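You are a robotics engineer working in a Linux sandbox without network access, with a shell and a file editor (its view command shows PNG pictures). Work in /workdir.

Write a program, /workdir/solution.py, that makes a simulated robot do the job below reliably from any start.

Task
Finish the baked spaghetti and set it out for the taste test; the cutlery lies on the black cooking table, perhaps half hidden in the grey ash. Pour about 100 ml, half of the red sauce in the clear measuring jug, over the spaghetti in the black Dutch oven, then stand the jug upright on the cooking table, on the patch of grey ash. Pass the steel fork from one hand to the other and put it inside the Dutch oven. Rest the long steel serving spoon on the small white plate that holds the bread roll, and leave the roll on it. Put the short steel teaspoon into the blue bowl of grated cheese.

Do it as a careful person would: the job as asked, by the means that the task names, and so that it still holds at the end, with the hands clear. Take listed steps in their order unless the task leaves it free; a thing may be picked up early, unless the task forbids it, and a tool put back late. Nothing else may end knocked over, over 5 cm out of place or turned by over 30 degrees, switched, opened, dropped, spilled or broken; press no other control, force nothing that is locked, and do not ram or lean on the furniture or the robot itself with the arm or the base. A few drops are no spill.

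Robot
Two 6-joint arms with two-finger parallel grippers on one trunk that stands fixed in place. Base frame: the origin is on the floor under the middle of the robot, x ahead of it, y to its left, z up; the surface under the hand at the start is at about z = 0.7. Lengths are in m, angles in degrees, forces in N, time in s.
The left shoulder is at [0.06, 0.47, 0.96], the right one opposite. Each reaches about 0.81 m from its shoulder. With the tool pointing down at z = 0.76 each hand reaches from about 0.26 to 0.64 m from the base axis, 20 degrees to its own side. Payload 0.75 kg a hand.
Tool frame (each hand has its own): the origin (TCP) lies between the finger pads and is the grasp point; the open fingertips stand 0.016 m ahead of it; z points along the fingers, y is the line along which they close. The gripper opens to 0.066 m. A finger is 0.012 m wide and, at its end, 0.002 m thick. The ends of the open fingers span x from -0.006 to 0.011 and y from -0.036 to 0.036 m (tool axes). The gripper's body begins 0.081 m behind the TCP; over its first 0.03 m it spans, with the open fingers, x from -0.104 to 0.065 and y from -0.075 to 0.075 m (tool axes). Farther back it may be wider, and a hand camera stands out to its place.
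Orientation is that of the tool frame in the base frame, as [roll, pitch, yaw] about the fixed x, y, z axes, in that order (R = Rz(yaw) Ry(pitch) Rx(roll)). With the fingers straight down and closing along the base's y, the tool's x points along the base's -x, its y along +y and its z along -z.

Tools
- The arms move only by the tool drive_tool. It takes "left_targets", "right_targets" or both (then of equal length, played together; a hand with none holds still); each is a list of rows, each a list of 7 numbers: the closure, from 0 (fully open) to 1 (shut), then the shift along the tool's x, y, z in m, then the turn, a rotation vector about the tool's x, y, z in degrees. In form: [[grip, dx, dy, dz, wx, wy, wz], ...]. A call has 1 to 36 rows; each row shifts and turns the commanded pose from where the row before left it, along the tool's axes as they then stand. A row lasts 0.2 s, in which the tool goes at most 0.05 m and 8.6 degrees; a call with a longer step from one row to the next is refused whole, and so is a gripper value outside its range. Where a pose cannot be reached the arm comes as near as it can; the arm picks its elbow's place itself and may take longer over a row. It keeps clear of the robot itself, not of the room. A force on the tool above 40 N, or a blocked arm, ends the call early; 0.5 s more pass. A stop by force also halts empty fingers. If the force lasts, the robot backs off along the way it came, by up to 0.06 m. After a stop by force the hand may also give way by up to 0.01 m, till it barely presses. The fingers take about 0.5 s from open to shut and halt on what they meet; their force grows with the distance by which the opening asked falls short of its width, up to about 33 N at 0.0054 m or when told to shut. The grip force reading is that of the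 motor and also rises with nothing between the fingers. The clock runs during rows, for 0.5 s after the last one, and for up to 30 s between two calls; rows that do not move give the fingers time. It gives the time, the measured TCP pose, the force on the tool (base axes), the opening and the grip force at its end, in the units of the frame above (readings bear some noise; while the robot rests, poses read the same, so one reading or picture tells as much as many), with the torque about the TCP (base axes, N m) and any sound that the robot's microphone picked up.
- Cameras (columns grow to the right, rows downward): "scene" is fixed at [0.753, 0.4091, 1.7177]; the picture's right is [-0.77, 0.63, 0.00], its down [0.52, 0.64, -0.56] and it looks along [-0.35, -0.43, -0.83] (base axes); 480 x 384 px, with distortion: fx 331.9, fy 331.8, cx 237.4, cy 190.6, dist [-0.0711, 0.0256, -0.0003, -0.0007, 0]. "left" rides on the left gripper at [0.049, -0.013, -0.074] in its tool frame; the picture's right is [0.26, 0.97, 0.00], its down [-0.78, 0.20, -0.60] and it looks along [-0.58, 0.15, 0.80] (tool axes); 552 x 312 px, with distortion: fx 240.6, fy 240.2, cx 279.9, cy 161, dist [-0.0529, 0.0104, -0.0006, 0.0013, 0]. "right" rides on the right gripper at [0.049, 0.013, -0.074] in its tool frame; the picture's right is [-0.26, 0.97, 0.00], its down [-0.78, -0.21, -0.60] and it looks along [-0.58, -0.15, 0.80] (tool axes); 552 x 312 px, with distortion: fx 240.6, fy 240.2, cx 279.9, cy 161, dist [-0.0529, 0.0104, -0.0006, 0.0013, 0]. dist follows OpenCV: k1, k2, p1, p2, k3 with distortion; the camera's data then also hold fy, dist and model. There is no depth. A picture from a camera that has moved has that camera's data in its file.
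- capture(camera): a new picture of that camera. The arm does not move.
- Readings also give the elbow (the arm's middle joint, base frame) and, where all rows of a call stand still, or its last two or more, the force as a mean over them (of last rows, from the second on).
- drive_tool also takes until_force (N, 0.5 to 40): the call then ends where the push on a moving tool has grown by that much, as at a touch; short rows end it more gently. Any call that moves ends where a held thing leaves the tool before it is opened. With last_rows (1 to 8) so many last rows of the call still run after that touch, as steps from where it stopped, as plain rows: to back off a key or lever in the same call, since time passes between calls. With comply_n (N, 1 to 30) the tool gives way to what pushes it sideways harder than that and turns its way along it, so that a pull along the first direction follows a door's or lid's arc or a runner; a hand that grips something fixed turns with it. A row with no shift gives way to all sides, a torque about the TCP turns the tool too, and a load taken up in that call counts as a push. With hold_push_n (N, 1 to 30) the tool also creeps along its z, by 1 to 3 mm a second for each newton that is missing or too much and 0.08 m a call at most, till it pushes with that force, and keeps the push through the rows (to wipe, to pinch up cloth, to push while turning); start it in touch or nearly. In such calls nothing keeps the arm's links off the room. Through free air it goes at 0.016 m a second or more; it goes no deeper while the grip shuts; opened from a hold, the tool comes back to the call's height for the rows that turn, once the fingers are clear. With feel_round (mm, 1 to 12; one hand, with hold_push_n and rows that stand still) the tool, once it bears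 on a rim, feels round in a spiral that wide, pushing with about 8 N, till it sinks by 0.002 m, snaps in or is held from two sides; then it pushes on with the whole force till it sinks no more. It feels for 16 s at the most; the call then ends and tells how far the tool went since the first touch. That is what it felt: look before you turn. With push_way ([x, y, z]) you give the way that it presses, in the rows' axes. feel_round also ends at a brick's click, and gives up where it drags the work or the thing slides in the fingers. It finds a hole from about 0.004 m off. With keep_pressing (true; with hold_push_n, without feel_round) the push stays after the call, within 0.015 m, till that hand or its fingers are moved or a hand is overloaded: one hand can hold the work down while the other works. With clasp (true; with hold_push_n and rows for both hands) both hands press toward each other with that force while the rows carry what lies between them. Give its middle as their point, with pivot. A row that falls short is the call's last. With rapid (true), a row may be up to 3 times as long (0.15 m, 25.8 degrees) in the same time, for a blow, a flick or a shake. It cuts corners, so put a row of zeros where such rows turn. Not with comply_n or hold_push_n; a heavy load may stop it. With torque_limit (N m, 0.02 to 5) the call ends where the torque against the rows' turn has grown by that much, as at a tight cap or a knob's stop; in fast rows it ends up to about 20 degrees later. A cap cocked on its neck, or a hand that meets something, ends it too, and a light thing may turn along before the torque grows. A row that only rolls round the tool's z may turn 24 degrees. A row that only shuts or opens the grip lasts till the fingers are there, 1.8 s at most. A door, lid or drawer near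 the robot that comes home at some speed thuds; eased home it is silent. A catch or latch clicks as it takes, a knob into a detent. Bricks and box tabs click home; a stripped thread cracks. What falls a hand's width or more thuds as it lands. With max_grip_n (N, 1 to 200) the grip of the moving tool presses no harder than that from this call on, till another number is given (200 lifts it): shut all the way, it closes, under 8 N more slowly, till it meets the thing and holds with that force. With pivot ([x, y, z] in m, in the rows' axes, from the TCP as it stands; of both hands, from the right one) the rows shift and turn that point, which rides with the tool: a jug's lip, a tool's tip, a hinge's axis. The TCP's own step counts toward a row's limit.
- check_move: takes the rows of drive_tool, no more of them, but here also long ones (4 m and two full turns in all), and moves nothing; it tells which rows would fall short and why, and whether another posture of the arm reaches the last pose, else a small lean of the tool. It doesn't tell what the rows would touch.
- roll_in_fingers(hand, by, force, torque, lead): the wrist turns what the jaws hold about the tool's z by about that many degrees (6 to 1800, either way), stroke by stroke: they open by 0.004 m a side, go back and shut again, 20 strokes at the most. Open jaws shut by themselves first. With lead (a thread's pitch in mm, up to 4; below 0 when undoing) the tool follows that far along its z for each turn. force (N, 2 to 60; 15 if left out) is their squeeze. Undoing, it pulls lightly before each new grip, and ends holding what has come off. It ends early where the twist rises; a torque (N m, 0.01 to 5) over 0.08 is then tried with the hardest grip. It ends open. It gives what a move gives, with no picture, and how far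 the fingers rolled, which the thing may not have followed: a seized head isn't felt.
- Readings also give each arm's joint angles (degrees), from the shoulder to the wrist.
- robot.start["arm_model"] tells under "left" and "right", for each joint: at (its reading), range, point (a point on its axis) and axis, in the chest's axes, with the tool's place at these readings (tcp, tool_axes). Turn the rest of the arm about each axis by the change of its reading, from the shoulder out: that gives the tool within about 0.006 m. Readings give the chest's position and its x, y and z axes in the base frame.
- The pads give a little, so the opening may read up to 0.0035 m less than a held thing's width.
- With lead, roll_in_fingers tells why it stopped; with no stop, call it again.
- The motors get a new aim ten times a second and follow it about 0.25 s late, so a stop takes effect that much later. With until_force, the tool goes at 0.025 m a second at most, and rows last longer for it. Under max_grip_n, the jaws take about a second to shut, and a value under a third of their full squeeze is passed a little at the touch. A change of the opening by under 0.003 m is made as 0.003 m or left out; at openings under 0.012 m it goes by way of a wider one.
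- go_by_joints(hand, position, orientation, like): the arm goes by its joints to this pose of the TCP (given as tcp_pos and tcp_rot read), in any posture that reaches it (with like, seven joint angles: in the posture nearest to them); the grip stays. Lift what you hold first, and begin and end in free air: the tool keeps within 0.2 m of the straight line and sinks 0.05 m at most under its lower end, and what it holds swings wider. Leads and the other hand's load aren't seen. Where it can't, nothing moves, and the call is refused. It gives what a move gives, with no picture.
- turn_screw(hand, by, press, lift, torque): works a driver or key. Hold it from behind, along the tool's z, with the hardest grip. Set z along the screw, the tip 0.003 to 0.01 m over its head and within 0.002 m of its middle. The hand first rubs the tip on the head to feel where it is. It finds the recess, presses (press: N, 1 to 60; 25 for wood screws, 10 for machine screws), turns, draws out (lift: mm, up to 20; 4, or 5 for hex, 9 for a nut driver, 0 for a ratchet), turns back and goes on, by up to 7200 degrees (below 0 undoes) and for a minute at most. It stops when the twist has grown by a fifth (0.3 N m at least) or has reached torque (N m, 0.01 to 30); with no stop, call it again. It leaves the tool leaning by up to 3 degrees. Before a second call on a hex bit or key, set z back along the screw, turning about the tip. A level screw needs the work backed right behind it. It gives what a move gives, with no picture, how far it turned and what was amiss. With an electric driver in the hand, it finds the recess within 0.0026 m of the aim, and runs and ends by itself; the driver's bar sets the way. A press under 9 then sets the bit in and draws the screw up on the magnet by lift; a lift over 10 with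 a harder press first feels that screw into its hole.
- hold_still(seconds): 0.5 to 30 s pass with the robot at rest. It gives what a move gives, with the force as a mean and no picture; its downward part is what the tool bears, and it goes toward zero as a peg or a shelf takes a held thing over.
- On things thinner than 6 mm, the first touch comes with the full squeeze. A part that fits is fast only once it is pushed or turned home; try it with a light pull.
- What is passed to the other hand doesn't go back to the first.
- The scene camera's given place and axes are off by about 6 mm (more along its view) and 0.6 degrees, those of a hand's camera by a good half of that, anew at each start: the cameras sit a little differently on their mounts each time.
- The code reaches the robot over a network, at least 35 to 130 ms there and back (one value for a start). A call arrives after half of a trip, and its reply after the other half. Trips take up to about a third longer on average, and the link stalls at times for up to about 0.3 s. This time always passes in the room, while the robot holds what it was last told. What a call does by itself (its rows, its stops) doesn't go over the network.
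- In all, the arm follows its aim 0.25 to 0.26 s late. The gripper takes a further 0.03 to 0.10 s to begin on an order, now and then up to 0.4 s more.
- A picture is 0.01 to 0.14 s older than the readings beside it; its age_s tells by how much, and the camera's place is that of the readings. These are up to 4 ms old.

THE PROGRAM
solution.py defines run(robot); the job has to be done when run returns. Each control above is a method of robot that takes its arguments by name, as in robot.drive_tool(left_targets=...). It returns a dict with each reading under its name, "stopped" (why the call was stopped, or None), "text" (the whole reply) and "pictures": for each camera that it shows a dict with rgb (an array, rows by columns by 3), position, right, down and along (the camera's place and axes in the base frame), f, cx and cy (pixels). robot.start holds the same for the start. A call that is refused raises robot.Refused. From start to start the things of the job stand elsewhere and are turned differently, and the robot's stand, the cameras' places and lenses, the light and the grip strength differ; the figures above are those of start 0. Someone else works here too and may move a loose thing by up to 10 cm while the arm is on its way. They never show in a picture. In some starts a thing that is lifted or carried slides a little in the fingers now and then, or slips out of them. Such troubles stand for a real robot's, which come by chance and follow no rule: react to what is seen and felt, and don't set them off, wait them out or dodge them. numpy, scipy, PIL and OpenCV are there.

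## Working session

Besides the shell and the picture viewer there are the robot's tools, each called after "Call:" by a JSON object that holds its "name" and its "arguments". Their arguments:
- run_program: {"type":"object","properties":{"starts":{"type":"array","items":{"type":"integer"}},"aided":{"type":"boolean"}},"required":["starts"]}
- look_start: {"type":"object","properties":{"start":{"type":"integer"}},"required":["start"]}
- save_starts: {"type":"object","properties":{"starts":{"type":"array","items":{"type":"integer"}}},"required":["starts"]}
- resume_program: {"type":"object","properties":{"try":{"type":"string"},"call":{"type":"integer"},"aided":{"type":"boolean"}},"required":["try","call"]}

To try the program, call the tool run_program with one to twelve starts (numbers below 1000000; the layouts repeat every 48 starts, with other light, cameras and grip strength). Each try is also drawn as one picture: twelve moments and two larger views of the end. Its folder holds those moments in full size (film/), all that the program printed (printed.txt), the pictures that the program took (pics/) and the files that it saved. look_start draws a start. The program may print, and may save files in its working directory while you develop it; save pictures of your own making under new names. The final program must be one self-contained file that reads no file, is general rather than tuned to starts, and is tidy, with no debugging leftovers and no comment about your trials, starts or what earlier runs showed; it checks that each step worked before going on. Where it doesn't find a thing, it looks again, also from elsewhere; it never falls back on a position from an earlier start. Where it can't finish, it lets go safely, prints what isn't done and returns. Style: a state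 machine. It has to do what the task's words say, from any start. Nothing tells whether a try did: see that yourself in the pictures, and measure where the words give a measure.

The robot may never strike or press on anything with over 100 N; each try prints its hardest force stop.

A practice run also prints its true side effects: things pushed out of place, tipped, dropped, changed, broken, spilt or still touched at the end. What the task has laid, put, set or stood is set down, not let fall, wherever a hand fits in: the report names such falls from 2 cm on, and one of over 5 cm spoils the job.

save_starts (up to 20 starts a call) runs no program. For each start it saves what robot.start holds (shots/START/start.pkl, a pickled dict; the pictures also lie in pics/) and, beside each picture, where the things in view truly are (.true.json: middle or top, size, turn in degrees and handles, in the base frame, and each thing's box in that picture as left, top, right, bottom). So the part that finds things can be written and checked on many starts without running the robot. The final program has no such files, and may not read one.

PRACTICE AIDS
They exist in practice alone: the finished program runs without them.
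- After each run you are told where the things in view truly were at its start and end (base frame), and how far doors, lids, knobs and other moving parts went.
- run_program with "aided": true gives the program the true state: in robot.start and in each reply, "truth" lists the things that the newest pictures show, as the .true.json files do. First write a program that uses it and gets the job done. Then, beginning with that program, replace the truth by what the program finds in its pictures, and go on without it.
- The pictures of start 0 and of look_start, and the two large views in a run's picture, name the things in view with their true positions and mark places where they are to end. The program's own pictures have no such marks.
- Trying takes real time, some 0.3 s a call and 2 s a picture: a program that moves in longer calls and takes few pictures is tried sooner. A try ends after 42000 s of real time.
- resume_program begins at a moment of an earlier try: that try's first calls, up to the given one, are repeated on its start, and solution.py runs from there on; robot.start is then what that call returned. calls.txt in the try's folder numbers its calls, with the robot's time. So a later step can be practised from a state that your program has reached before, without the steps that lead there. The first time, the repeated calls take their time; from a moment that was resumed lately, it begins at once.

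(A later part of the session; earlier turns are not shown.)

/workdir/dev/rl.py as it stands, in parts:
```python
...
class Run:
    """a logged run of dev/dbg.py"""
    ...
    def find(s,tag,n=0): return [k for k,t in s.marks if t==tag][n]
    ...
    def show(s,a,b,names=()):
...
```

Call:
{"name": "run_program", "arguments": {"starts": [107,104,105,113,87,95,90,119,76,109,96,108], "aided": true}}

```text
start 107: the program ran to its end; ended at 393 s after 178 calls; force stops 0; side effects: none; picture: runs/031_start107/film.png
truly, at the start (base frame, m): measuring jug middle [0.315, -0.03, 0.772], turned 180.0 degrees; dutch oven middle [0.42, -0.336, 0.777], turned 20.0 degrees; cooking table coal spot top [0.45, 0.18, 0.7], turned -90.0 degrees; fork middle [0.359, 0.349, 0.711], turned -162.0 degrees; serving spoon middle [0.442, 0.151, 0.711], turned 171.0 degrees; bread plate middle [0.53, 0.0, 0.71], turned -90.0 degrees; teaspoon middle [0.418, 0.273, 0.707], turned 3.0 degrees; parmesan bowl middle [0.592, 0.355, 0.728], turned 148.0 degrees; wire bail middle [0.39, -0.245, 0.835], turned to -0.0 degrees (shut 0.0, open 90.0); cheesy meatball middle [0.435, -0.21, 0.79]; baked spaghetti serving middle [0.381, -0.234, 0.768]; baked spaghetti serving middle [0.335, -0.263, 0.769]; baked spaghetti serving middle [0.445, -0.229, 0.763]; baked spaghetti serving middle [0.312, -0.311, 0.767]; bread roll middle [0.53, 0.0, 0.73]; baked spaghetti serving middle [0.386, -0.307, 0.77]
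truly, at the end (base frame, m): measuring jug middle [0.509, 0.199, 0.772], turned -15.0 degrees; dutch oven middle [0.42, -0.336, 0.777], turned 20.0 degrees; cooking table coal spot top [0.45, 0.18, 0.7], turned -90.0 degrees; fork middle [0.414, -0.339, 0.796], turned -179.0 degrees; serving spoon middle [0.504, -0.037, 0.726], turned 121.0 degrees; bread plate middle [0.53, 0.0, 0.71], turned -90.0 degrees; teaspoon middle [0.566, 0.374, 0.75], turned -29.0 degrees; parmesan bowl middle [0.592, 0.355, 0.728], turned 148.0 degrees; cheesy meatball middle [0.334, -0.427, 0.801]; cheesy meatball middle [0.291, -0.374, 0.799]; plain meatball middle [0.302, -0.405, 0.791]; cheesy meatball middle [0.357, -0.452, 0.792]; baked spaghetti serving middle [0.336, -0.414, 0.768]; baked spaghetti serving middle [0.313, -0.368, 0.769]; baked spaghetti serving middle [0.39, -0.441, 0.765]; wire bail middle [0.39, -0.245, 0.835], turned to -0.0 degrees (shut 0.0, open 90.0)
truly, parts that move: wire bail turns from 0 (shut) to 90 (open) degrees: -0 at the start, -0 to -0 on the way, -0 at the end
The job is done.
su maro maro taju po stju stju ch tafo pafo lacu ch lacu ch lacu ch fi left 111 keep 110 real 769

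start 104: the program ran to its end; ended at 336 s after 163 calls; force stops 0; side effects: none; picture: runs/031_start104/film.png
truly, at the start (base frame, m): measuring jug middle [0.379, -0.01, 0.772], turned -78.0 degrees; dutch oven middle [0.498, -0.37, 0.777], turned -4.0 degrees; cooking table coal spot top [0.5, 0.13, 0.7], turned -90.0 degrees; fork middle [0.419, 0.325, 0.711], turned 14.0 degrees; serving spoon middle [0.428, 0.14, 0.711], turned 176.0 degrees; bread plate middle [0.58, -0.05, 0.71], turned -90.0 degrees; teaspoon middle [0.386, 0.244, 0.707], turned -9.0 degrees; parmesan bowl middle [0.601, 0.32, 0.728], turned 176.0 degrees; wire bail middle [0.507, -0.275, 0.835], turned to -0.0 degrees (shut 0.0, open 90.0); cheesy meatball middle [0.364, -0.353, 0.799]; baked spaghetti serving middle [0.409, -0.303, 0.767]; baked spaghetti serving middle [0.45, -0.269, 0.769]; plain meatball middle [0.362, -0.385, 0.791]; baked spaghetti serving middle [0.387, -0.357, 0.769]; baked spaghetti serving middle [0.503, -0.261, 0.768]; cheesy meatball middle [0.382, -0.419, 0.801]
truly, at the end (base frame, m): measuring jug middle [0.529, 0.181, 0.772], turned -175.0 degrees; dutch oven middle [0.498, -0.37, 0.777], turned -4.0 degrees; cooking table coal spot top [0.5, 0.13, 0.7], turned -90.0 degrees; fork middle [0.478, -0.366, 0.796], turned 179.0 degrees; serving spoon middle [0.538, -0.023, 0.725], turned 30.0 degrees; bread plate middle [0.58, -0.05, 0.71], turned -90.0 degrees; teaspoon middle [0.62, 0.291, 0.75], turned 120.0 degrees; parmesan bowl middle [0.601, 0.32, 0.728], turned 176.0 degrees; cheesy meatball middle [0.382, -0.419, 0.801]; cheesy meatball middle [0.394, -0.451, 0.792]; plain meatball middle [0.363, -0.385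, 0.791]; cheesy meatball middle [0.364, -0.353, 0.799]; baked spaghetti serving middle [0.389, -0.408, 0.768]; baked spaghetti serving middle [0.428, -0.454, 0.765]; baked spaghetti serving middle [0.387, -0.357, 0.769]; baked spaghetti serving middle [0.458, -0.389, 0.771]
truly, parts that move: wire bail turns from 0 (shut) to 90 (open) degrees: -0 at the start, -0 to -0 on the way, -0 at the end
The job is done.
su maro maro taju po stju stju ch tafo pafo lacu ch lacu ch lacu ch fi left 110 keep 109 real 667

start 105: the program ran to its end; ended at 380 s after 172 calls; force stops 0; side effects: none; picture: runs/031_start105/film.png
truly, at the start (base frame, m): measuring jug middle [0.376, -0.052, 0.772], turned -177.0 degrees; dutch oven middle [0.458, -0.394, 0.777], turned -179.0 degrees; cooking table coal spot top [0.5, 0.13, 0.7], turned -90.0 degrees; fork middle [0.427, 0.3, 0.711], turned 11.0 degrees; serving spoon middle [0.46, 0.06, 0.711], turned 0.0 degrees; bread plate middle [0.58, -0.05, 0.71], turned -90.0 degrees; teaspoon middle [0.398, 0.138, 0.707], turned 11.0 degrees; parmesan bowl middle [0.628, 0.302, 0.728], turned -77.0 degrees; cheesy meatball middle [0.442, -0.266, 0.786]; cheesy meatball middle [0.359, -0.331, 0.787]; baked spaghetti serving middle [0.452, -0.287, 0.768]; baked spaghetti serving middle [0.37, -0.335, 0.766]; plain meatball middle [0.335, -0.394, 0.787]; baked spaghetti serving middle [0.435, -0.356, 0.77]; baked spaghetti serving middle [0.519, -0.304, 0.765]; cheesy meatball middle [0.554, -0.303, 0.792]
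truly, at the end (base frame, m): measuring jug middle [0.519, 0.178, 0.772], turned 113.0 degrees; dutch oven middle [0.458, -0.394, 0.777], turned -179.0 degrees; cooking table coal spot top [0.5, 0.13, 0.7], turned -90.0 degrees; fork middle [0.463, -0.396, 0.794], turned 176.0 degrees; serving spoon middle [0.53, -0.054, 0.726], turned -61.0 degrees; bread plate middle [0.58, -0.05, 0.71], turned -90.0 degrees; teaspoon middle [0.597, 0.296, 0.75], turned 13.0 degrees; parmesan bowl middle [0.628, 0.302, 0.728], turned -77.0 degrees; wire bail middle [0.458, -0.489, 0.835], turned to -0.0 degrees (shut 0.0, open 90.0); plain meatball middle [0.335, -0.394, 0.787]; cheesy meatball middle [0.405, -0.509, 0.79]; baked spaghetti serving middle [0.353, -0.422, 0.765]; cheesy meatball middle [0.359, -0.331, 0.787]; baked spaghetti serving middle [0.401, -0.488, 0.763]; baked spaghetti serving middle [0.415, -0.415, 0.767]; baked spaghetti serving middle [0.37, -0.335, 0.766]
truly, parts that move: wire bail turns from 0 (shut) to 90 (open) degrees: -0 at the start, -0 to -0 on the way, -0 at the end
STAND_JUG: there is no way to move the jug
The job is done.
su maro maro taju po stju re maro stju stju ch tafo pafo lacu ch lacu ch lacu ch fi left 113 keep 112 real 660

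start 113: the program ran to its end; ended at 386 s after 190 calls; force stops 0; side effects: none; picture: runs/031_start113/film.png
truly, at the start (base frame, m): measuring jug middle [0.274, -0.026, 0.772], turned -147.0 degrees; dutch oven middle [0.377, -0.38, 0.777], turned 91.0 degrees; cooking table coal spot top [0.4, 0.18, 0.7], turned -90.0 degrees; fork middle [0.398, 0.312, 0.711], turned 95.0 degrees; serving spoon middle [0.455, 0.157, 0.711], turned 4.0 degrees; bread plate middle [0.48, 0.0, 0.71], turned -90.0 degrees; teaspoon middle [0.246, 0.289, 0.707], turned -114.0 degrees; parmesan bowl middle [0.514, 0.314, 0.728], turned -2.0 degrees; plain meatball middle [0.379, -0.257, 0.787]; baked spaghetti serving middle [0.351, -0.275, 0.765]; cheesy meatball middle [0.442, -0.282, 0.787]; cheesy meatball middle [0.263, -0.325, 0.79]; wire bail middle [0.282, -0.378, 0.835], turned to -0.0 degrees (shut 0.0, open 90.0); baked spaghetti serving middle [0.438, -0.293, 0.766]; baked spaghetti serving middle [0.284, -0.322, 0.763]; bread roll middle [0.48, 0.0, 0.73]
truly, at the end (base frame, m): measuring jug middle [0.31, 0.196, 0.772], turned -178.0 degrees; dutch oven middle [0.377, -0.38, 0.777], turned 91.0 degrees; cooking table coal spot top [0.4, 0.18, 0.7], turned -90.0 degrees; fork middle [0.368, -0.401, 0.796], turned 82.0 degrees; serving spoon middle [0.432, -0.018, 0.726], turned 93.0 degrees; bread plate middle [0.48, 0.0, 0.71], turned -90.0 degrees; teaspoon middle [0.489, 0.292, 0.75], turned 45.0 degrees; parmesan bowl middle [0.514, 0.314, 0.728], turned -2.0 degrees; wire bail middle [0.282, -0.378, 0.835], turned to -0.0 degrees (shut 0.0, open 90.0); cheesy meatball middle [0.371, -0.515, 0.799]; baked spaghetti serving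 middle [0.28, -0.436, 0.769]; baked spaghetti serving middle [0.318, -0.474, 0.767]; plain meatball middle [0.403, -0.514, 0.791]; cheesy meatball middle [0.263, -0.325, 0.79]; cheesy meatball middle [0.435, -0.491, 0.801]; baked spaghetti serving middle [0.337, -0.401, 0.769]
truly, parts that move: wire bail turns from 0 (shut) to 90 (open) degrees: -0 at the start, -0 to -0 on the way, -0 at the end
The job is done.
su maro maro taju taju po stju stju ch tafo pafo lacu ch lacu ch lacu ch fi left 112 keep 111 real 694

start 87: the program ran to its end; ended at 407 s after 193 calls; force stops 0; side effects: none; picture: runs/031_start87/film.png
truly, at the start (base frame, m): measuring jug middle [0.365, -0.03, 0.772], turned 180.0 degrees; dutch oven middle [0.524, -0.327, 0.777], turned 88.0 degrees; cooking table coal spot top [0.5, 0.18, 0.7], turned -90.0 degrees; fork middle [0.392, 0.322, 0.711], turned -5.0 degrees; serving spoon middle [0.46, 0.11, 0.711], turned 0.0 degrees; bread plate middle [0.58, 0.0, 0.71], turned -90.0 degrees; teaspoon middle [0.363, 0.235, 0.707], turned -14.0 degrees; parmesan bowl middle [0.601, 0.212, 0.728], turned 99.0 degrees; cheesy meatball middle [0.412, -0.266, 0.79]; wire bail middle [0.429, -0.321, 0.835], turned to -0.0 degrees (shut 0.0, open 90.0); plain meatball middle [0.532, -0.204, 0.787]; baked spaghetti serving middle [0.434, -0.264, 0.763]; baked spaghetti serving middle [0.503, -0.221, 0.765]; baked spaghetti serving middle [0.414, -0.325, 0.768]; baked spaghetti serving middle [0.505, -0.283, 0.767]; cheesy meatball middle [0.594, -0.233, 0.787]
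truly, at the end (base frame, m): measuring jug middle [0.468, 0.234, 0.772], turned -63.0 degrees; dutch oven middle [0.524, -0.327, 0.777], turned 88.0 degrees; cooking table coal spot top [0.5, 0.18, 0.7], turned -90.0 degrees; fork middle [0.508, -0.348, 0.799], turned -180.0 degrees; serving spoon middle [0.532, -0.005, 0.726], turned -60.0 degrees; bread plate middle [0.58, 0.0, 0.71], turned -90.0 degrees; teaspoon middle [0.586, 0.24, 0.75], turned -60.0 degrees; parmesan bowl middle [0.601, 0.212, 0.728], turned 99.0 degrees; wire bail middle [0.429, -0.321, 0.835], turned to -0.0 degrees (shut 0.0, open 90.0); baked spaghetti serving middle [0.425, -0.378, 0.769]; cheesy meatball middle [0.511, -0.461, 0.799]; baked spaghetti serving middle [0.46, -0.418, 0.767]; baked spaghetti serving middle [0.414, -0.326, 0.768]; cheesy meatball middle [0.412, -0.266, 0.79]; plain meatball middle [0.544, -0.462, 0.791]; baked spaghetti serving middle [0.485, -0.348, 0.77]
truly, parts that move: wire bail turns from 0 (shut) to 90 (open) degrees: -0 at the start, -0 to -0 on the way, -0 at the end
The job is done.
su maro maro maro taju po stju stju ch tafo pafo lacu ch lacu ch lacu ch fi left 111 keep 110 real 753

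start 95: the program ran to its end; ended at 316 s after 144 calls; force stops 0; side effects: none; picture: runs/031_start95/film.png
truly, at the start (base frame, m): measuring jug middle [0.315, -0.03, 0.772], turned 180.0 degrees; dutch oven middle [0.456, -0.348, 0.777], turned 12.0 degrees; cooking table coal spot top [0.45, 0.18, 0.7], turned -90.0 degrees; fork middle [0.32, 0.363, 0.711], turned -180.0 degrees; serving spoon middle [0.41, 0.11, 0.711], turned 0.0 degrees; bread plate middle [0.53, 0.0, 0.71], turned -90.0 degrees; teaspoon middle [0.356, 0.243, 0.707], turned -31.0 degrees; parmesan bowl middle [0.595, 0.245, 0.728], turned 174.0 degrees; wire bail middle [0.439, -0.254, 0.835], turned to -0.0 degrees (shut 0.0, open 90.0); cheesy meatball middle [0.488, -0.225, 0.79]; baked spaghetti serving middle [0.383, -0.264, 0.769]; baked spaghetti serving middle [0.431, -0.241, 0.768]; baked spaghetti serving middle [0.352, -0.308, 0.767]; baked spaghetti serving middle [0.496, -0.245, 0.763]; baked spaghetti serving middle [0.426, -0.314, 0.77]; cheesy meatball middle [0.322, -0.368, 0.799]
truly, at the end (base frame, m): measuring jug middle [0.442, 0.253, 0.772], turned 59.0 degrees; dutch oven middle [0.456, -0.348, 0.777], turned 12.0 degrees; cooking table coal spot top [0.45, 0.18, 0.7], turned -90.0 degrees; fork middle [0.439, -0.347, 0.796], turned 179.0 degrees; serving spoon middle [0.441, 0.15, 0.711], turned 3.0 degrees; bread plate middle [0.53, 0.0, 0.71], turned -90.0 degrees; teaspoon middle [0.319, 0.242, 0.707], turned 61.0 degrees; parmesan bowl middle [0.595, 0.245, 0.728], turned 174.0 degrees; cheesy meatball middle [0.358, -0.426, 0.801]; cheesy meatball middle [0.323, -0.367, 0.799]; plain meatball middle [0.33, -0.399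, 0.791]; cheesy meatball middle [0.378, -0.454, 0.792]; baked spaghetti serving middle [0.362, -0.414, 0.768]; baked spaghetti serving middle [0.345, -0.365, 0.769]; baked spaghetti serving middle [0.411, -0.448, 0.765]; baked spaghetti serving middle [0.422, -0.378, 0.771]
truly, parts that move: wire bail turns from 0 (shut) to 90 (open) degrees: -0 at the start, -0 to -0 on the way, -0 at the end
LAY_CUTLERY: the serving spoon is not where it was
LAY_CUTLERY: there is no way to move the serving spoon
LAY_CUTLERY: there is no way to move the serving spoon
LAY_CUTLERY: there is no way to move the serving spoon
LAY_CUTLERY: there is no way to move the serving spoon
LAY_CUTLERY: there is no way to move the serving spoon
LAY_CUTLERY: there is no way to move the serving spoon
LAY_CUTLERY: there is no way to move the serving spoon
LAY_CUTLERY: there is no way to move the serving spoon
LAY_CUTLERY: there is no way to move the serving spoon
LAY_CUTLERY: there is no way to move the serving spoon
Not done: placing the serving spoon, placing the teaspoon
su maro maro taju po stju stju ch tafo pafo lacu ch lacu re se lacu re lacu re lacu re lacu re lacu re lacu re lacu re lacu re lacu re lacu re fi left 110 keep 108 real 606

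start 90: the program ran to its end; ended at 472 s after 206 calls; force stops 0; side effects: spilled 64 ml or g; something was spilt; picture: runs/031_start90/film.png
truly, at the start (base frame, m): measuring jug middle [0.385, -0.014, 0.772], turned -163.0 degrees; dutch oven middle [0.52, -0.34, 0.777], turned 84.0 degrees; cooking table coal spot top [0.5, 0.18, 0.7], turned -90.0 degrees; fork middle [0.431, 0.323, 0.711], turned 172.0 degrees; serving spoon middle [0.495, 0.179, 0.711], turned 175.0 degrees; bread plate middle [0.58, 0.0, 0.71], turned -90.0 degrees; teaspoon middle [0.38, 0.265, 0.707], turned 0.0 degrees; parmesan bowl middle [0.636, 0.317, 0.728], turned -127.0 degrees; cheesy meatball middle [0.412, -0.273, 0.79]; wire bail middle [0.425, -0.328, 0.835], turned to -0.0 degrees (shut 0.0, open 90.0); baked spaghetti serving middle [0.433, -0.272, 0.763]; plain meatball middle [0.536, -0.218, 0.787]; baked spaghetti serving middle [0.505, -0.233, 0.765]; baked spaghetti serving middle [0.411, -0.332, 0.768]; baked spaghetti serving middle [0.504, -0.295, 0.767]; cheesy meatball middle [0.595, -0.25, 0.787]
truly, at the end (base frame, m): measuring jug middle [0.557, 0.194, 0.772], turned -1.0 degrees; dutch oven middle [0.52, -0.34, 0.777], turned 84.0 degrees; cooking table coal spot top [0.5, 0.18, 0.7], turned -90.0 degrees; fork middle [0.51, -0.348, 0.798], turned -180.0 degrees; serving spoon middle [0.582, 0.111, 0.711], turned -147.0 degrees; bread plate middle [0.58, 0.0, 0.71], turned -90.0 degrees; teaspoon middle [0.38, 0.284, 0.707], turned 27.0 degrees; parmesan bowl middle [0.636, 0.317, 0.728], turned -127.0 degrees; wire bail middle [0.425, -0.328, 0.835], turned to -0.0 degrees (shut 0.0, open 90.0); baked spaghetti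 serving middle [0.418, -0.385, 0.769]; cheesy meatball middle [0.499, -0.473, 0.799]; baked spaghetti serving middle [0.451, -0.427, 0.767]; baked spaghetti serving middle [0.411, -0.332, 0.768]; cheesy meatball middle [0.412, -0.273, 0.79]; plain meatball middle [0.532, -0.476, 0.791]; baked spaghetti serving middle [0.503, -0.451, 0.769]
truly, parts that move: wire bail turns from 0 (shut) to 90 (open) degrees: -0 at the start, -0 to -0 on the way, -0 at the end
MAKE_ROOM: the left hand did not get hold of the serving spoon
MAKE_ROOM: the serving spoon is not where it was
MAKE_ROOM: the serving spoon has slipped out of the left hand
STAND_JUG: the jug has slipped out of the left hand
LAY_CUTLERY: the serving spoon is not where it was
LAY_CUTLERY: there is no way to move the serving spoon
LAY_CUTLERY: there is no way to move the serving spoon
LAY_CUTLERY: there is no way to move the serving spoon
LAY_CUTLERY: there is no way to move the serving spoon
LAY_CUTLERY: there is no way to move the serving spoon
LAY_CUTLERY: there is no way to move the serving spoon
LAY_CUTLERY: there is no way to move the serving spoon
LAY_CUTLERY: there is no way to move the serving spoon
Not done: placing the serving spoon, placing the teaspoon
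su maro re maro re se maro re se maro maro taju po stju stju re se stju ch tafo pafo lacu ch lacu re se lacu re lacu re lacu re lacu re lacu re lacu re lacu re lacu fi left 112 keep 111 real 1424

start 119: the program ran to its end; ended at 360 s after 163 calls; force stops 0; side effects: none; picture: runs/031_start119/film.png
truly, at the start (base frame, m): measuring jug middle [0.365, -0.08, 0.772], turned 180.0 degrees; dutch oven middle [0.517, -0.354, 0.777], turned 94.0 degrees; cooking table coal spot top [0.5, 0.13, 0.7], turned -90.0 degrees; fork middle [0.369, 0.249, 0.711], turned -122.0 degrees; serving spoon middle [0.46, 0.06, 0.711], turned 0.0 degrees; bread plate middle [0.58, -0.05, 0.71], turned -90.0 degrees; teaspoon middle [0.419, 0.12, 0.707], turned 3.0 degrees; parmesan bowl middle [0.617, 0.226, 0.728], turned 8.0 degrees; cheesy meatball middle [0.399, -0.306, 0.79]; wire bail middle [0.422, -0.358, 0.835], turned to -0.0 degrees (shut 0.0, open 90.0); plain meatball middle [0.512, -0.231, 0.787]; baked spaghetti serving middle [0.42, -0.301, 0.763]; baked spaghetti serving middle [0.484, -0.251, 0.765]; baked spaghetti serving middle [0.408, -0.364, 0.768]; baked spaghetti serving middle [0.494, -0.312, 0.767]; cheesy meatball middle [0.576, -0.253, 0.787]
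truly, at the end (base frame, m): measuring jug middle [0.532, 0.142, 0.772], turned -32.0 degrees; dutch oven middle [0.517, -0.354, 0.777], turned 94.0 degrees; cooking table coal spot top [0.5, 0.13, 0.7], turned -90.0 degrees; fork middle [0.506, -0.36, 0.798], turned -179.0 degrees; serving spoon middle [0.529, -0.051, 0.725], turned -60.0 degrees; bread plate middle [0.58, -0.05, 0.71], turned -90.0 degrees; teaspoon middle [0.598, 0.255, 0.75], turned -58.0 degrees; parmesan bowl middle [0.617, 0.226, 0.728], turned 8.0 degrees; wire bail middle [0.422, -0.358, 0.835], turned to -0.0 degrees (shut 0.0, open 90.0); baked spaghetti serving middle [0.424, -0.416, 0.769]; cheesy meatball middle [0.399, -0.306, 0.79]; baked spaghetti serving middle [0.408, -0.364, 0.768]; baked spaghetti serving middle [0.463, -0.451, 0.767]; cheesy meatball middle [0.519, -0.489, 0.799]; baked spaghetti serving middle [0.48, -0.379, 0.77]; baked spaghetti serving middle [0.42, -0.301, 0.763]
truly, parts that move: wire bail turns from 0 (shut) to 90 (open) degrees: -0 at the start, -0 to -0 on the way, -0 at the end
The job is done.
su maro maro taju po stju stju ch tafo pafo lacu ch lacu ch lacu ch fi left 112 keep 111 real 675

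start 76: the program ran to its end; ended at 398 s after 190 calls; force stops 0; side effects: none; picture: runs/031_start76/film.png
truly, at the start (base frame, m): measuring jug middle [0.365, -0.08, 0.772], turned 180.0 degrees; dutch oven middle [0.472, -0.449, 0.777], turned -17.0 degrees; cooking table coal spot top [0.5, 0.13, 0.7], turned -90.0 degrees; fork middle [0.335, 0.266, 0.711], turned -101.0 degrees; serving spoon middle [0.566, 0.09, 0.711], turned -175.0 degrees; bread plate middle [0.58, -0.05, 0.71], turned -90.0 degrees; teaspoon middle [0.458, 0.203, 0.707], turned -154.0 degrees; parmesan bowl middle [0.644, 0.304, 0.728], turned -53.0 degrees; cheesy meatball middle [0.345, -0.403, 0.799]; wire bail middle [0.502, -0.359, 0.835], turned to -0.0 degrees (shut 0.0, open 90.0); baked spaghetti serving middle [0.4, -0.364, 0.767]; baked spaghetti serving middle [0.448, -0.34, 0.769]; plain meatball middle [0.337, -0.434, 0.791]; baked spaghetti serving middle [0.367, -0.411, 0.769]; bread roll middle [0.58, -0.05, 0.73]; baked spaghetti serving middle [0.501, -0.343, 0.768]
truly, at the end (base frame, m): measuring jug middle [0.479, 0.178, 0.772], turned -159.0 degrees; dutch oven middle [0.472, -0.449, 0.777], turned -17.0 degrees; cooking table coal spot top [0.5, 0.13, 0.7], turned -90.0 degrees; fork middle [0.447, -0.439, 0.797], turned -179.0 degrees; serving spoon middle [0.554, -0.005, 0.725], turned -120.0 degrees; bread plate middle [0.58, -0.05, 0.71], turned -90.0 degrees; teaspoon middle [0.612, 0.32, 0.75], turned -30.0 degrees; parmesan bowl middle [0.644, 0.304, 0.728], turned -53.0 degrees; cheesy meatball middle [0.348, -0.472, 0.801]; cheesy meatball middle [0.345, -0.402, 0.799]; plain meatball middle [0.336, -0.434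, 0.79]; cheesy meatball middle [0.353, -0.505, 0.792]; baked spaghetti serving middle [0.358, -0.462, 0.768]; baked spaghetti serving middle [0.367, -0.411, 0.769]; baked spaghetti serving middle [0.385, -0.515, 0.765]; wire bail middle [0.502, -0.359, 0.835], turned to -0.0 degrees (shut 0.0, open 90.0)
truly, parts that move: wire bail turns from 0 (shut) to 90 (open) degrees: -0 at the start, -0 to -0 on the way, -0 at the end
The job is done.
su maro maro maro taju po stju stju ch tafo pafo lacu ch lacu ch lacu ch fi left 112 keep 110 real 766

start 109: the program ran to its end; ended at 416 s after 192 calls; force stops 0; side effects: none; picture: runs/031_start109/film.png
truly, at the start (base frame, m): measuring jug middle [0.275, -0.004, 0.772], turned 79.0 degrees; dutch oven middle [0.39, -0.323, 0.777], turned -83.0 degrees; cooking table coal spot top [0.4, 0.18, 0.7], turned -90.0 degrees; fork middle [0.31, 0.341, 0.711], turned -162.0 degrees; serving spoon middle [0.322, 0.164, 0.711], turned -176.0 degrees; bread plate middle [0.48, 0.0, 0.71], turned -90.0 degrees; teaspoon middle [0.274, 0.248, 0.707], turned 13.0 degrees; parmesan bowl middle [0.542, 0.242, 0.728], turned -113.0 degrees; cheesy meatball middle [0.32, -0.219, 0.801]; cheesy meatball middle [0.381, -0.188, 0.799]; plain meatball middle [0.349, -0.193, 0.791]; cheesy meatball middle [0.291, -0.236, 0.792]; baked spaghetti serving middle [0.332, -0.224, 0.768]; baked spaghetti serving middle [0.382, -0.211, 0.769]; baked spaghetti serving middle [0.294, -0.27, 0.765]; baked spaghetti serving middle [0.439, -0.223, 0.767]
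truly, at the end (base frame, m): measuring jug middle [0.448, 0.146, 0.772], turned -27.0 degrees; dutch oven middle [0.39, -0.323, 0.777], turned -83.0 degrees; cooking table coal spot top [0.4, 0.18, 0.7], turned -90.0 degrees; fork middle [0.385, -0.332, 0.799], turned -176.0 degrees; serving spoon middle [0.456, -0.044, 0.725], turned 121.0 degrees; bread plate middle [0.48, 0.0, 0.71], turned -90.0 degrees; teaspoon middle [0.519, 0.265, 0.75], turned -47.0 degrees; parmesan bowl middle [0.542, 0.242, 0.728], turned -113.0 degrees; cheesy meatball middle [0.336, -0.427, 0.787]; cheesy meatball middle [0.264, -0.351, 0.786]; plain meatball middle [0.401, -0.446, 0.787]; baked spaghetti serving middle [0.339, -0.416, 0.766]; baked spaghetti serving middle [0.284, -0.34, 0.768]; baked spaghetti serving middle [0.354, -0.349, 0.77]; wire bail middle [0.485, -0.314, 0.835], turned to -0.0 degrees (shut 0.0, open 90.0); baked spaghetti serving middle [0.428, -0.425, 0.765]
truly, parts that move: wire bail turns from 0 (shut) to 90 (open) degrees: -0 at the start, -0 to -0 on the way, -0 at the end
MAKE_ROOM: the serving spoon is not where it was
The job is done.
su maro re se maro maro maro taju po stju stju ch tafo pafo lacu ch lacu ch lacu ch fi left 109 keep 108 real 782

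start 96: the program ran to its end; ended at 393 s after 178 calls; force stops 0; side effects: none; picture: runs/031_start96/film.png
truly, at the start (base frame, m): measuring jug middle [0.263, -0.01, 0.772], turned -81.0 degrees; dutch oven middle [0.361, -0.349, 0.777], turned -74.0 degrees; cooking table coal spot top [0.4, 0.18, 0.7], turned -90.0 degrees; fork middle [0.284, 0.351, 0.711], turned -3.0 degrees; serving spoon middle [0.362, 0.163, 0.711], turned 14.0 degrees; bread plate middle [0.48, 0.0, 0.71], turned -90.0 degrees; teaspoon middle [0.28, 0.265, 0.707], turned 0.0 degrees; parmesan bowl middle [0.511, 0.356, 0.728], turned -50.0 degrees; cheesy meatball middle [0.332, -0.217, 0.799]; plain meatball middle [0.3, -0.227, 0.791]; cheesy meatball middle [0.276, -0.257, 0.801]; baked spaghetti serving middle [0.336, -0.24, 0.769]; baked spaghetti serving middle [0.394, -0.243, 0.767]; cheesy meatball middle [0.25, -0.279, 0.792]; baked spaghetti serving middle [0.288, -0.26, 0.768]; wire bail middle [0.453, -0.326, 0.835], turned to -0.0 degrees (shut 0.0, open 90.0)
truly, at the end (base frame, m): measuring jug middle [0.487, 0.158, 0.772], turned 21.0 degrees; dutch oven middle [0.361, -0.349, 0.777], turned -74.0 degrees; cooking table coal spot top [0.4, 0.18, 0.7], turned -90.0 degrees; fork middle [0.35, -0.349, 0.793], turned -178.0 degrees; serving spoon middle [0.433, -0.003, 0.726], turned -61.0 degrees; bread plate middle [0.48, 0.0, 0.71], turned -90.0 degrees; teaspoon middle [0.532, 0.322, 0.752], turned 119.0 degrees; parmesan bowl middle [0.511, 0.356, 0.728], turned -49.0 degrees; cheesy meatball middle [0.324, -0.46, 0.787]; cheesy meatball middle [0.241, -0.396, 0.786]; plain meatball middle [0.391, -0.468, 0.787]; baked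 spaghetti serving middle [0.325, -0.449, 0.766]; wire bail middle [0.453, -0.326, 0.835], turned to -0.0 degrees (shut 0.0, open 90.0); baked spaghetti serving middle [0.329, -0.381, 0.77]; baked spaghetti serving middle [0.259, -0.382, 0.768]; baked spaghetti serving middle [0.392, -0.385, 0.767]
truly, parts that move: wire bail turns from 0 (shut) to 90 (open) degrees: -0 at the start, -0 to -0 on the way, -0 at the end
The job is done.
su maro maro taju po stju stju ch tafo pafo lacu ch lacu ch lacu ch fi left 111 keep 110 real 732

start 108: the program ran to its end; ended at 397 s after 190 calls; force stops 1, the hardest at 47 N; side effects: none; picture: runs/031_start108/film.png
truly, at the start (base frame, m): measuring jug middle [0.365, -0.03, 0.772], turned 180.0 degrees; dutch oven middle [0.497, -0.31, 0.777], turned -95.0 degrees; cooking table coal spot top [0.5, 0.18, 0.7], turned -90.0 degrees; fork middle [0.504, 0.309, 0.711], turned 82.0 degrees; serving spoon middle [0.46, 0.11, 0.711], turned 0.0 degrees; bread plate middle [0.58, 0.0, 0.71], turned -90.0 degrees; teaspoon middle [0.406, 0.219, 0.707], turned -50.0 degrees; parmesan bowl middle [0.599, 0.261, 0.728], turned 2.0 degrees; cheesy meatball middle [0.418, -0.204, 0.792]; cheesy meatball middle [0.451, -0.194, 0.801]; plain meatball middle [0.484, -0.174, 0.791]; cheesy meatball middle [0.517, -0.177, 0.799]; baked spaghetti serving middle [0.415, -0.238, 0.765]; baked spaghetti serving middle [0.461, -0.201, 0.768]; cheesy meatball middle [0.368, -0.311, 0.786]; baked spaghetti serving middle [0.39, -0.304, 0.768]
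truly, at the end (base frame, m): measuring jug middle [0.473, 0.233, 0.772], turned -61.0 degrees; dutch oven middle [0.497, -0.31, 0.777], turned -95.0 degrees; cooking table coal spot top [0.5, 0.18, 0.7], turned -90.0 degrees; fork middle [0.499, -0.303, 0.798], turned -179.0 degrees; serving spoon middle [0.538, -0.016, 0.726], turned -44.0 degrees; bread plate middle [0.58, 0.0, 0.71], turned -90.0 degrees; teaspoon middle [0.613, 0.235, 0.749], turned 118.0 degrees; parmesan bowl middle [0.599, 0.261, 0.728], turned 2.0 degrees; cheesy meatball middle [0.422, -0.401, 0.787]; cheesy meatball middle [0.368, -0.311, 0.786]; plain meatball middle [0.482, -0.432, 0.787]; baked spaghetti serving middle [0.428, -0.39, 0.766]; baked spaghetti serving middle [0.39, -0.304, 0.768]; baked spaghetti serving middle [0.456, -0.328, 0.77]; baked spaghetti serving middle [0.512, -0.417, 0.765]; baked spaghetti serving middle [0.513, -0.355, 0.767]
truly, parts that move: wire bail turns from 0 (shut) to 90 (open) degrees: -0 at the start, -0 to -0 on the way, -0 at the end
TAKE_FORK: the left arm was stopped in row 1 (left hand): the force on the tool passed its limit at 47 N (the readings are from after the stop); the commanded pose is now the measured one
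The job is done.
su maro maro maro taju po stju stju ch tafo re se tafo pafo lacu ch lacu ch lacu ch fi left 112 keep 110 real 749
```

```bash
cd /workdir; rm -rf src_old10; cp -r src src_old10; wc -l /tmp/t30e.txt; grep -E "NO|LOOP|inf|PLAN|plan|Error" /tmp/t30e.txt | cut -c1-150; cd dev; export OMP_NUM_THREADS=1 OPENBLAS_NUM_THREADS=1; python3 - <<'E'
from rl import *
R=Run('031_start90')
k=R.find('>stand_jug',1);k2=R.find('>check')
for j in range(k,k2):
    n,a,r=R.log[j]
    if n=='mark' and r['tag'][1:] in('confirm','grasp','let_go') : continue
    R.show(j,j+1,('measuring jug',))
E
```

```text
48 /tmp/t30e.txt
 9 [inf] pour2 sg0:0.0s replan as-ser:l3 [8] mid:r19 e73 e49/74 ash8 d34 fork0h3 ser:r7 tea:l2 9+10s
37 [inf] pour3 sg0:0.0s replan as-ser:l1 [10] mid:r21 e54 e64/96 ash10 d21 fork0h4 ser:r5 tea:l4 8+15s
181 >stand_jug
182 >take
183 driv r 19 [ 274 -460 1127] [9 1 4] 0.0644  
184 driv l 28 [387  47 896] [-13  18  -1] 0.0356  
185 cap l 1 measuri[376 -15 772]t0y-152.0
188 driv l 5 [396  46 899] [-15  18  -3] 0.0356  
189 cap l 1 measuri[376 -15 772]t0y-152.0
192 driv l 6 [396  41 853] [0 0 6] 0.0356  
193 cap l 1 measuri[376 -15 772]t0y-152.0
196 driv l 5 [397  38 823] [-1  0  5] 0.0356  
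197 cap l 0 measuri[376 -15 772]t0y-152.0
201 driv l 1 [398  38 822] [-5  5  6] 0.004  
203 driv l 8 [395  42 841] [  0   1 -14] 0.004  
204 driv l 4 [395  37 857] [  5  -7 -11] 0.004  
205 <take
206 >put
207 driv l 34 [408  79 919] [ 5 -5  1] 0.0 stopped in row 10 (left hand): the held thing left the tool; the commanded pose is now the measured one 
208 go_b l 0 [408  79 919] [ 8 -8  0] 0.0  
209 >recover
210 driv l 8 [ 408   83 1002] [ -2   0 -10] 0.0202  
211 <recover
212 >seek
213 driv l 8 [525 197 978] [-27   8  -6] 0.0652  
214 cap l 1 measuri[388 101 772]t0y-111.0
215 driv l 24 [237 -66 949] [ 1 -4  6] 0.0652  
216 cap l 1 measuri[388 101 772]t0y-111.0
217 driv l 14 [ 421   26 1046] [-15  25 -11] 0.0652  
218 cap l 1 measuri[388 101 772]t0y-111.0
219 driv l 21 [361 135 936] [ 13 -14   0] 0.0652  
220 cap l 1 measuri[388 101 772]t0y-111.0
221 driv l 11 [323  87 926] [-5 13  1] 0.0652  
222 cap l 1 measuri[388 101 772]t0y-111.0
223 driv l 21 [417 107 922] [-19  14  -4] 0.0652  
224 cap l 1 measuri[388 101 772]t0y-111.0
225 <seek
226 >stand_jug
227 >take
228 driv l 36 [355 152 899] [ 14 -13  -2] 0.0364  
229 driv l 3 [351 157 898] [ 13 -14  -2] 0.0364  
230 cap l 1 measuri[388 101 772]t0y-111.0
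233 driv l 4 [358 163 900] [-3  2 -9] 0.0364  
234 cap l 1 measuri[388 101 772]t0y-111.0
237 driv l 6 [363 161 854] [0 0 6] 0.0364  
238 cap l 1 measuri[388 101 772]t0y-111.0
241 driv l 5 [362 156 824] [ 3 -2  6] 0.0364  
242 cap l 1 measuri[388 101 772]t0y-111.0
246 driv l 1 [362 156 823] [-2  3  6] 0.004  
248 driv l 8 [360 158 857] [ -1   1 -15] 0.0036  
249 <take
250 >put
251 driv l 29 [501 139 864] [ 4 -4  4] 0.0032  
252 cap l 1 measuri[553 195 792]t1y0.0
253 driv l 5 [502 138 844] [ 7 -7 12] 0.0029  
254 driv l 3 [502 137 844] [ 15 -15  16] 0.0029  
256 driv l 1 [502 138 839] [ 4 -4  6] 0.0202  
257 driv l 8 [498 132 912] [ -3   3 -10] 0.0202  
259 <put
260 <stand_jug
```

View /workdir/runs/031_start90/film.png

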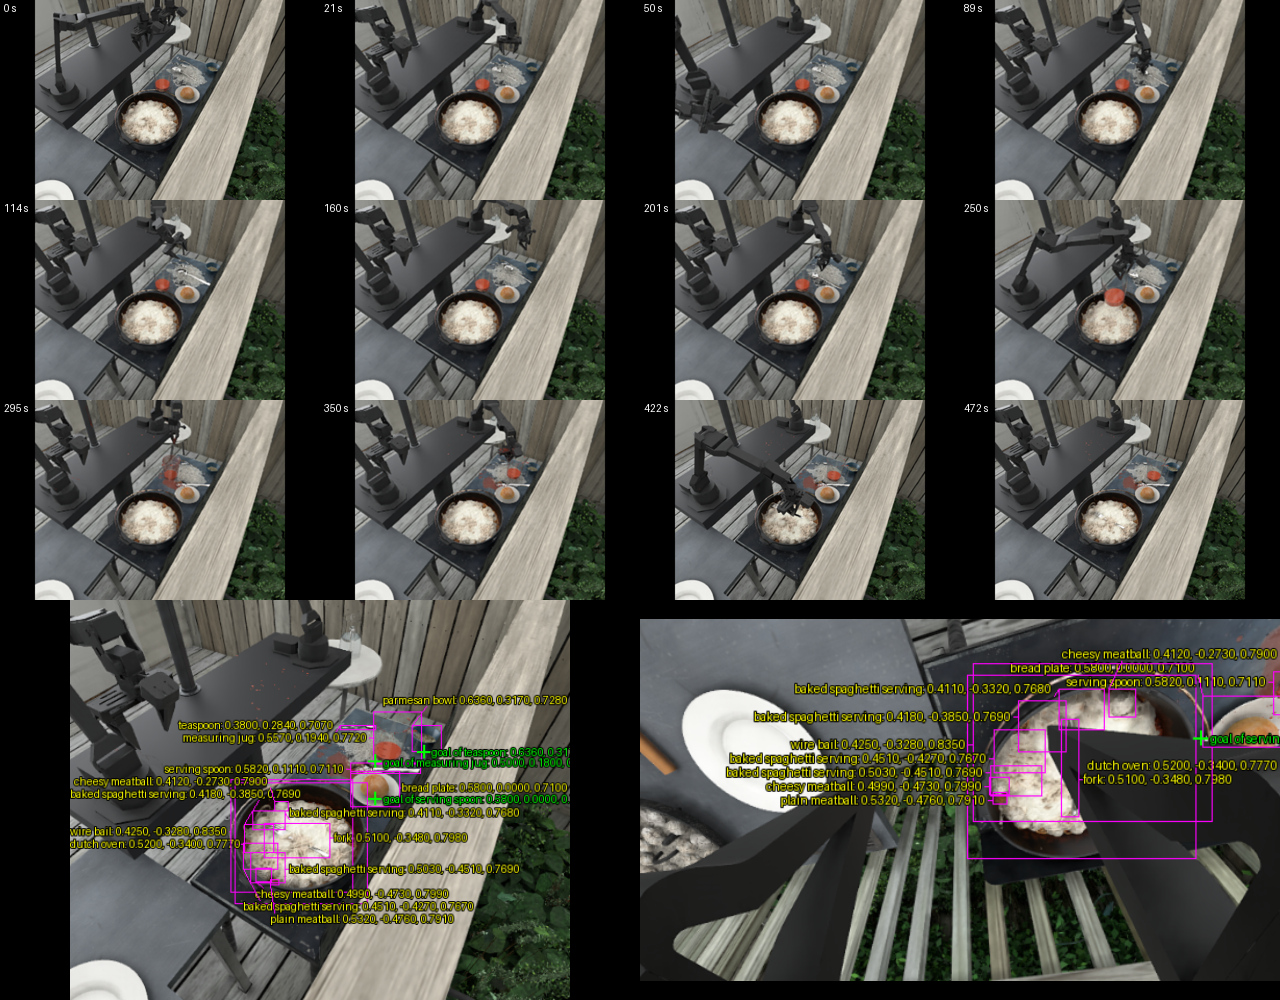

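```bash
cd /workdir && ls && wc -l src/*.py
```

```text
__pycache__
dev
pics
runs
shots
solution.py
src
src_old1
src_old10
src_old2
src_old3
src_old4
src_old5
src_old6
src_old7
src_old8
src_old9
start0
   108 src/a_geometry.py
   325 src/b_views.py
   288 src/c_arm.py
   250 src/d_things.py
   183 src/e_room.py
   289 src/ee_plans.py
   200 src/f_finding.py
   194 src/g_watch.py
   109 src/h_sauce.py
    13 src/head.py
   170 src/i_handling.py
    45 src/ii_pouring.py
   195 src/j_job.py
  2369 total
```

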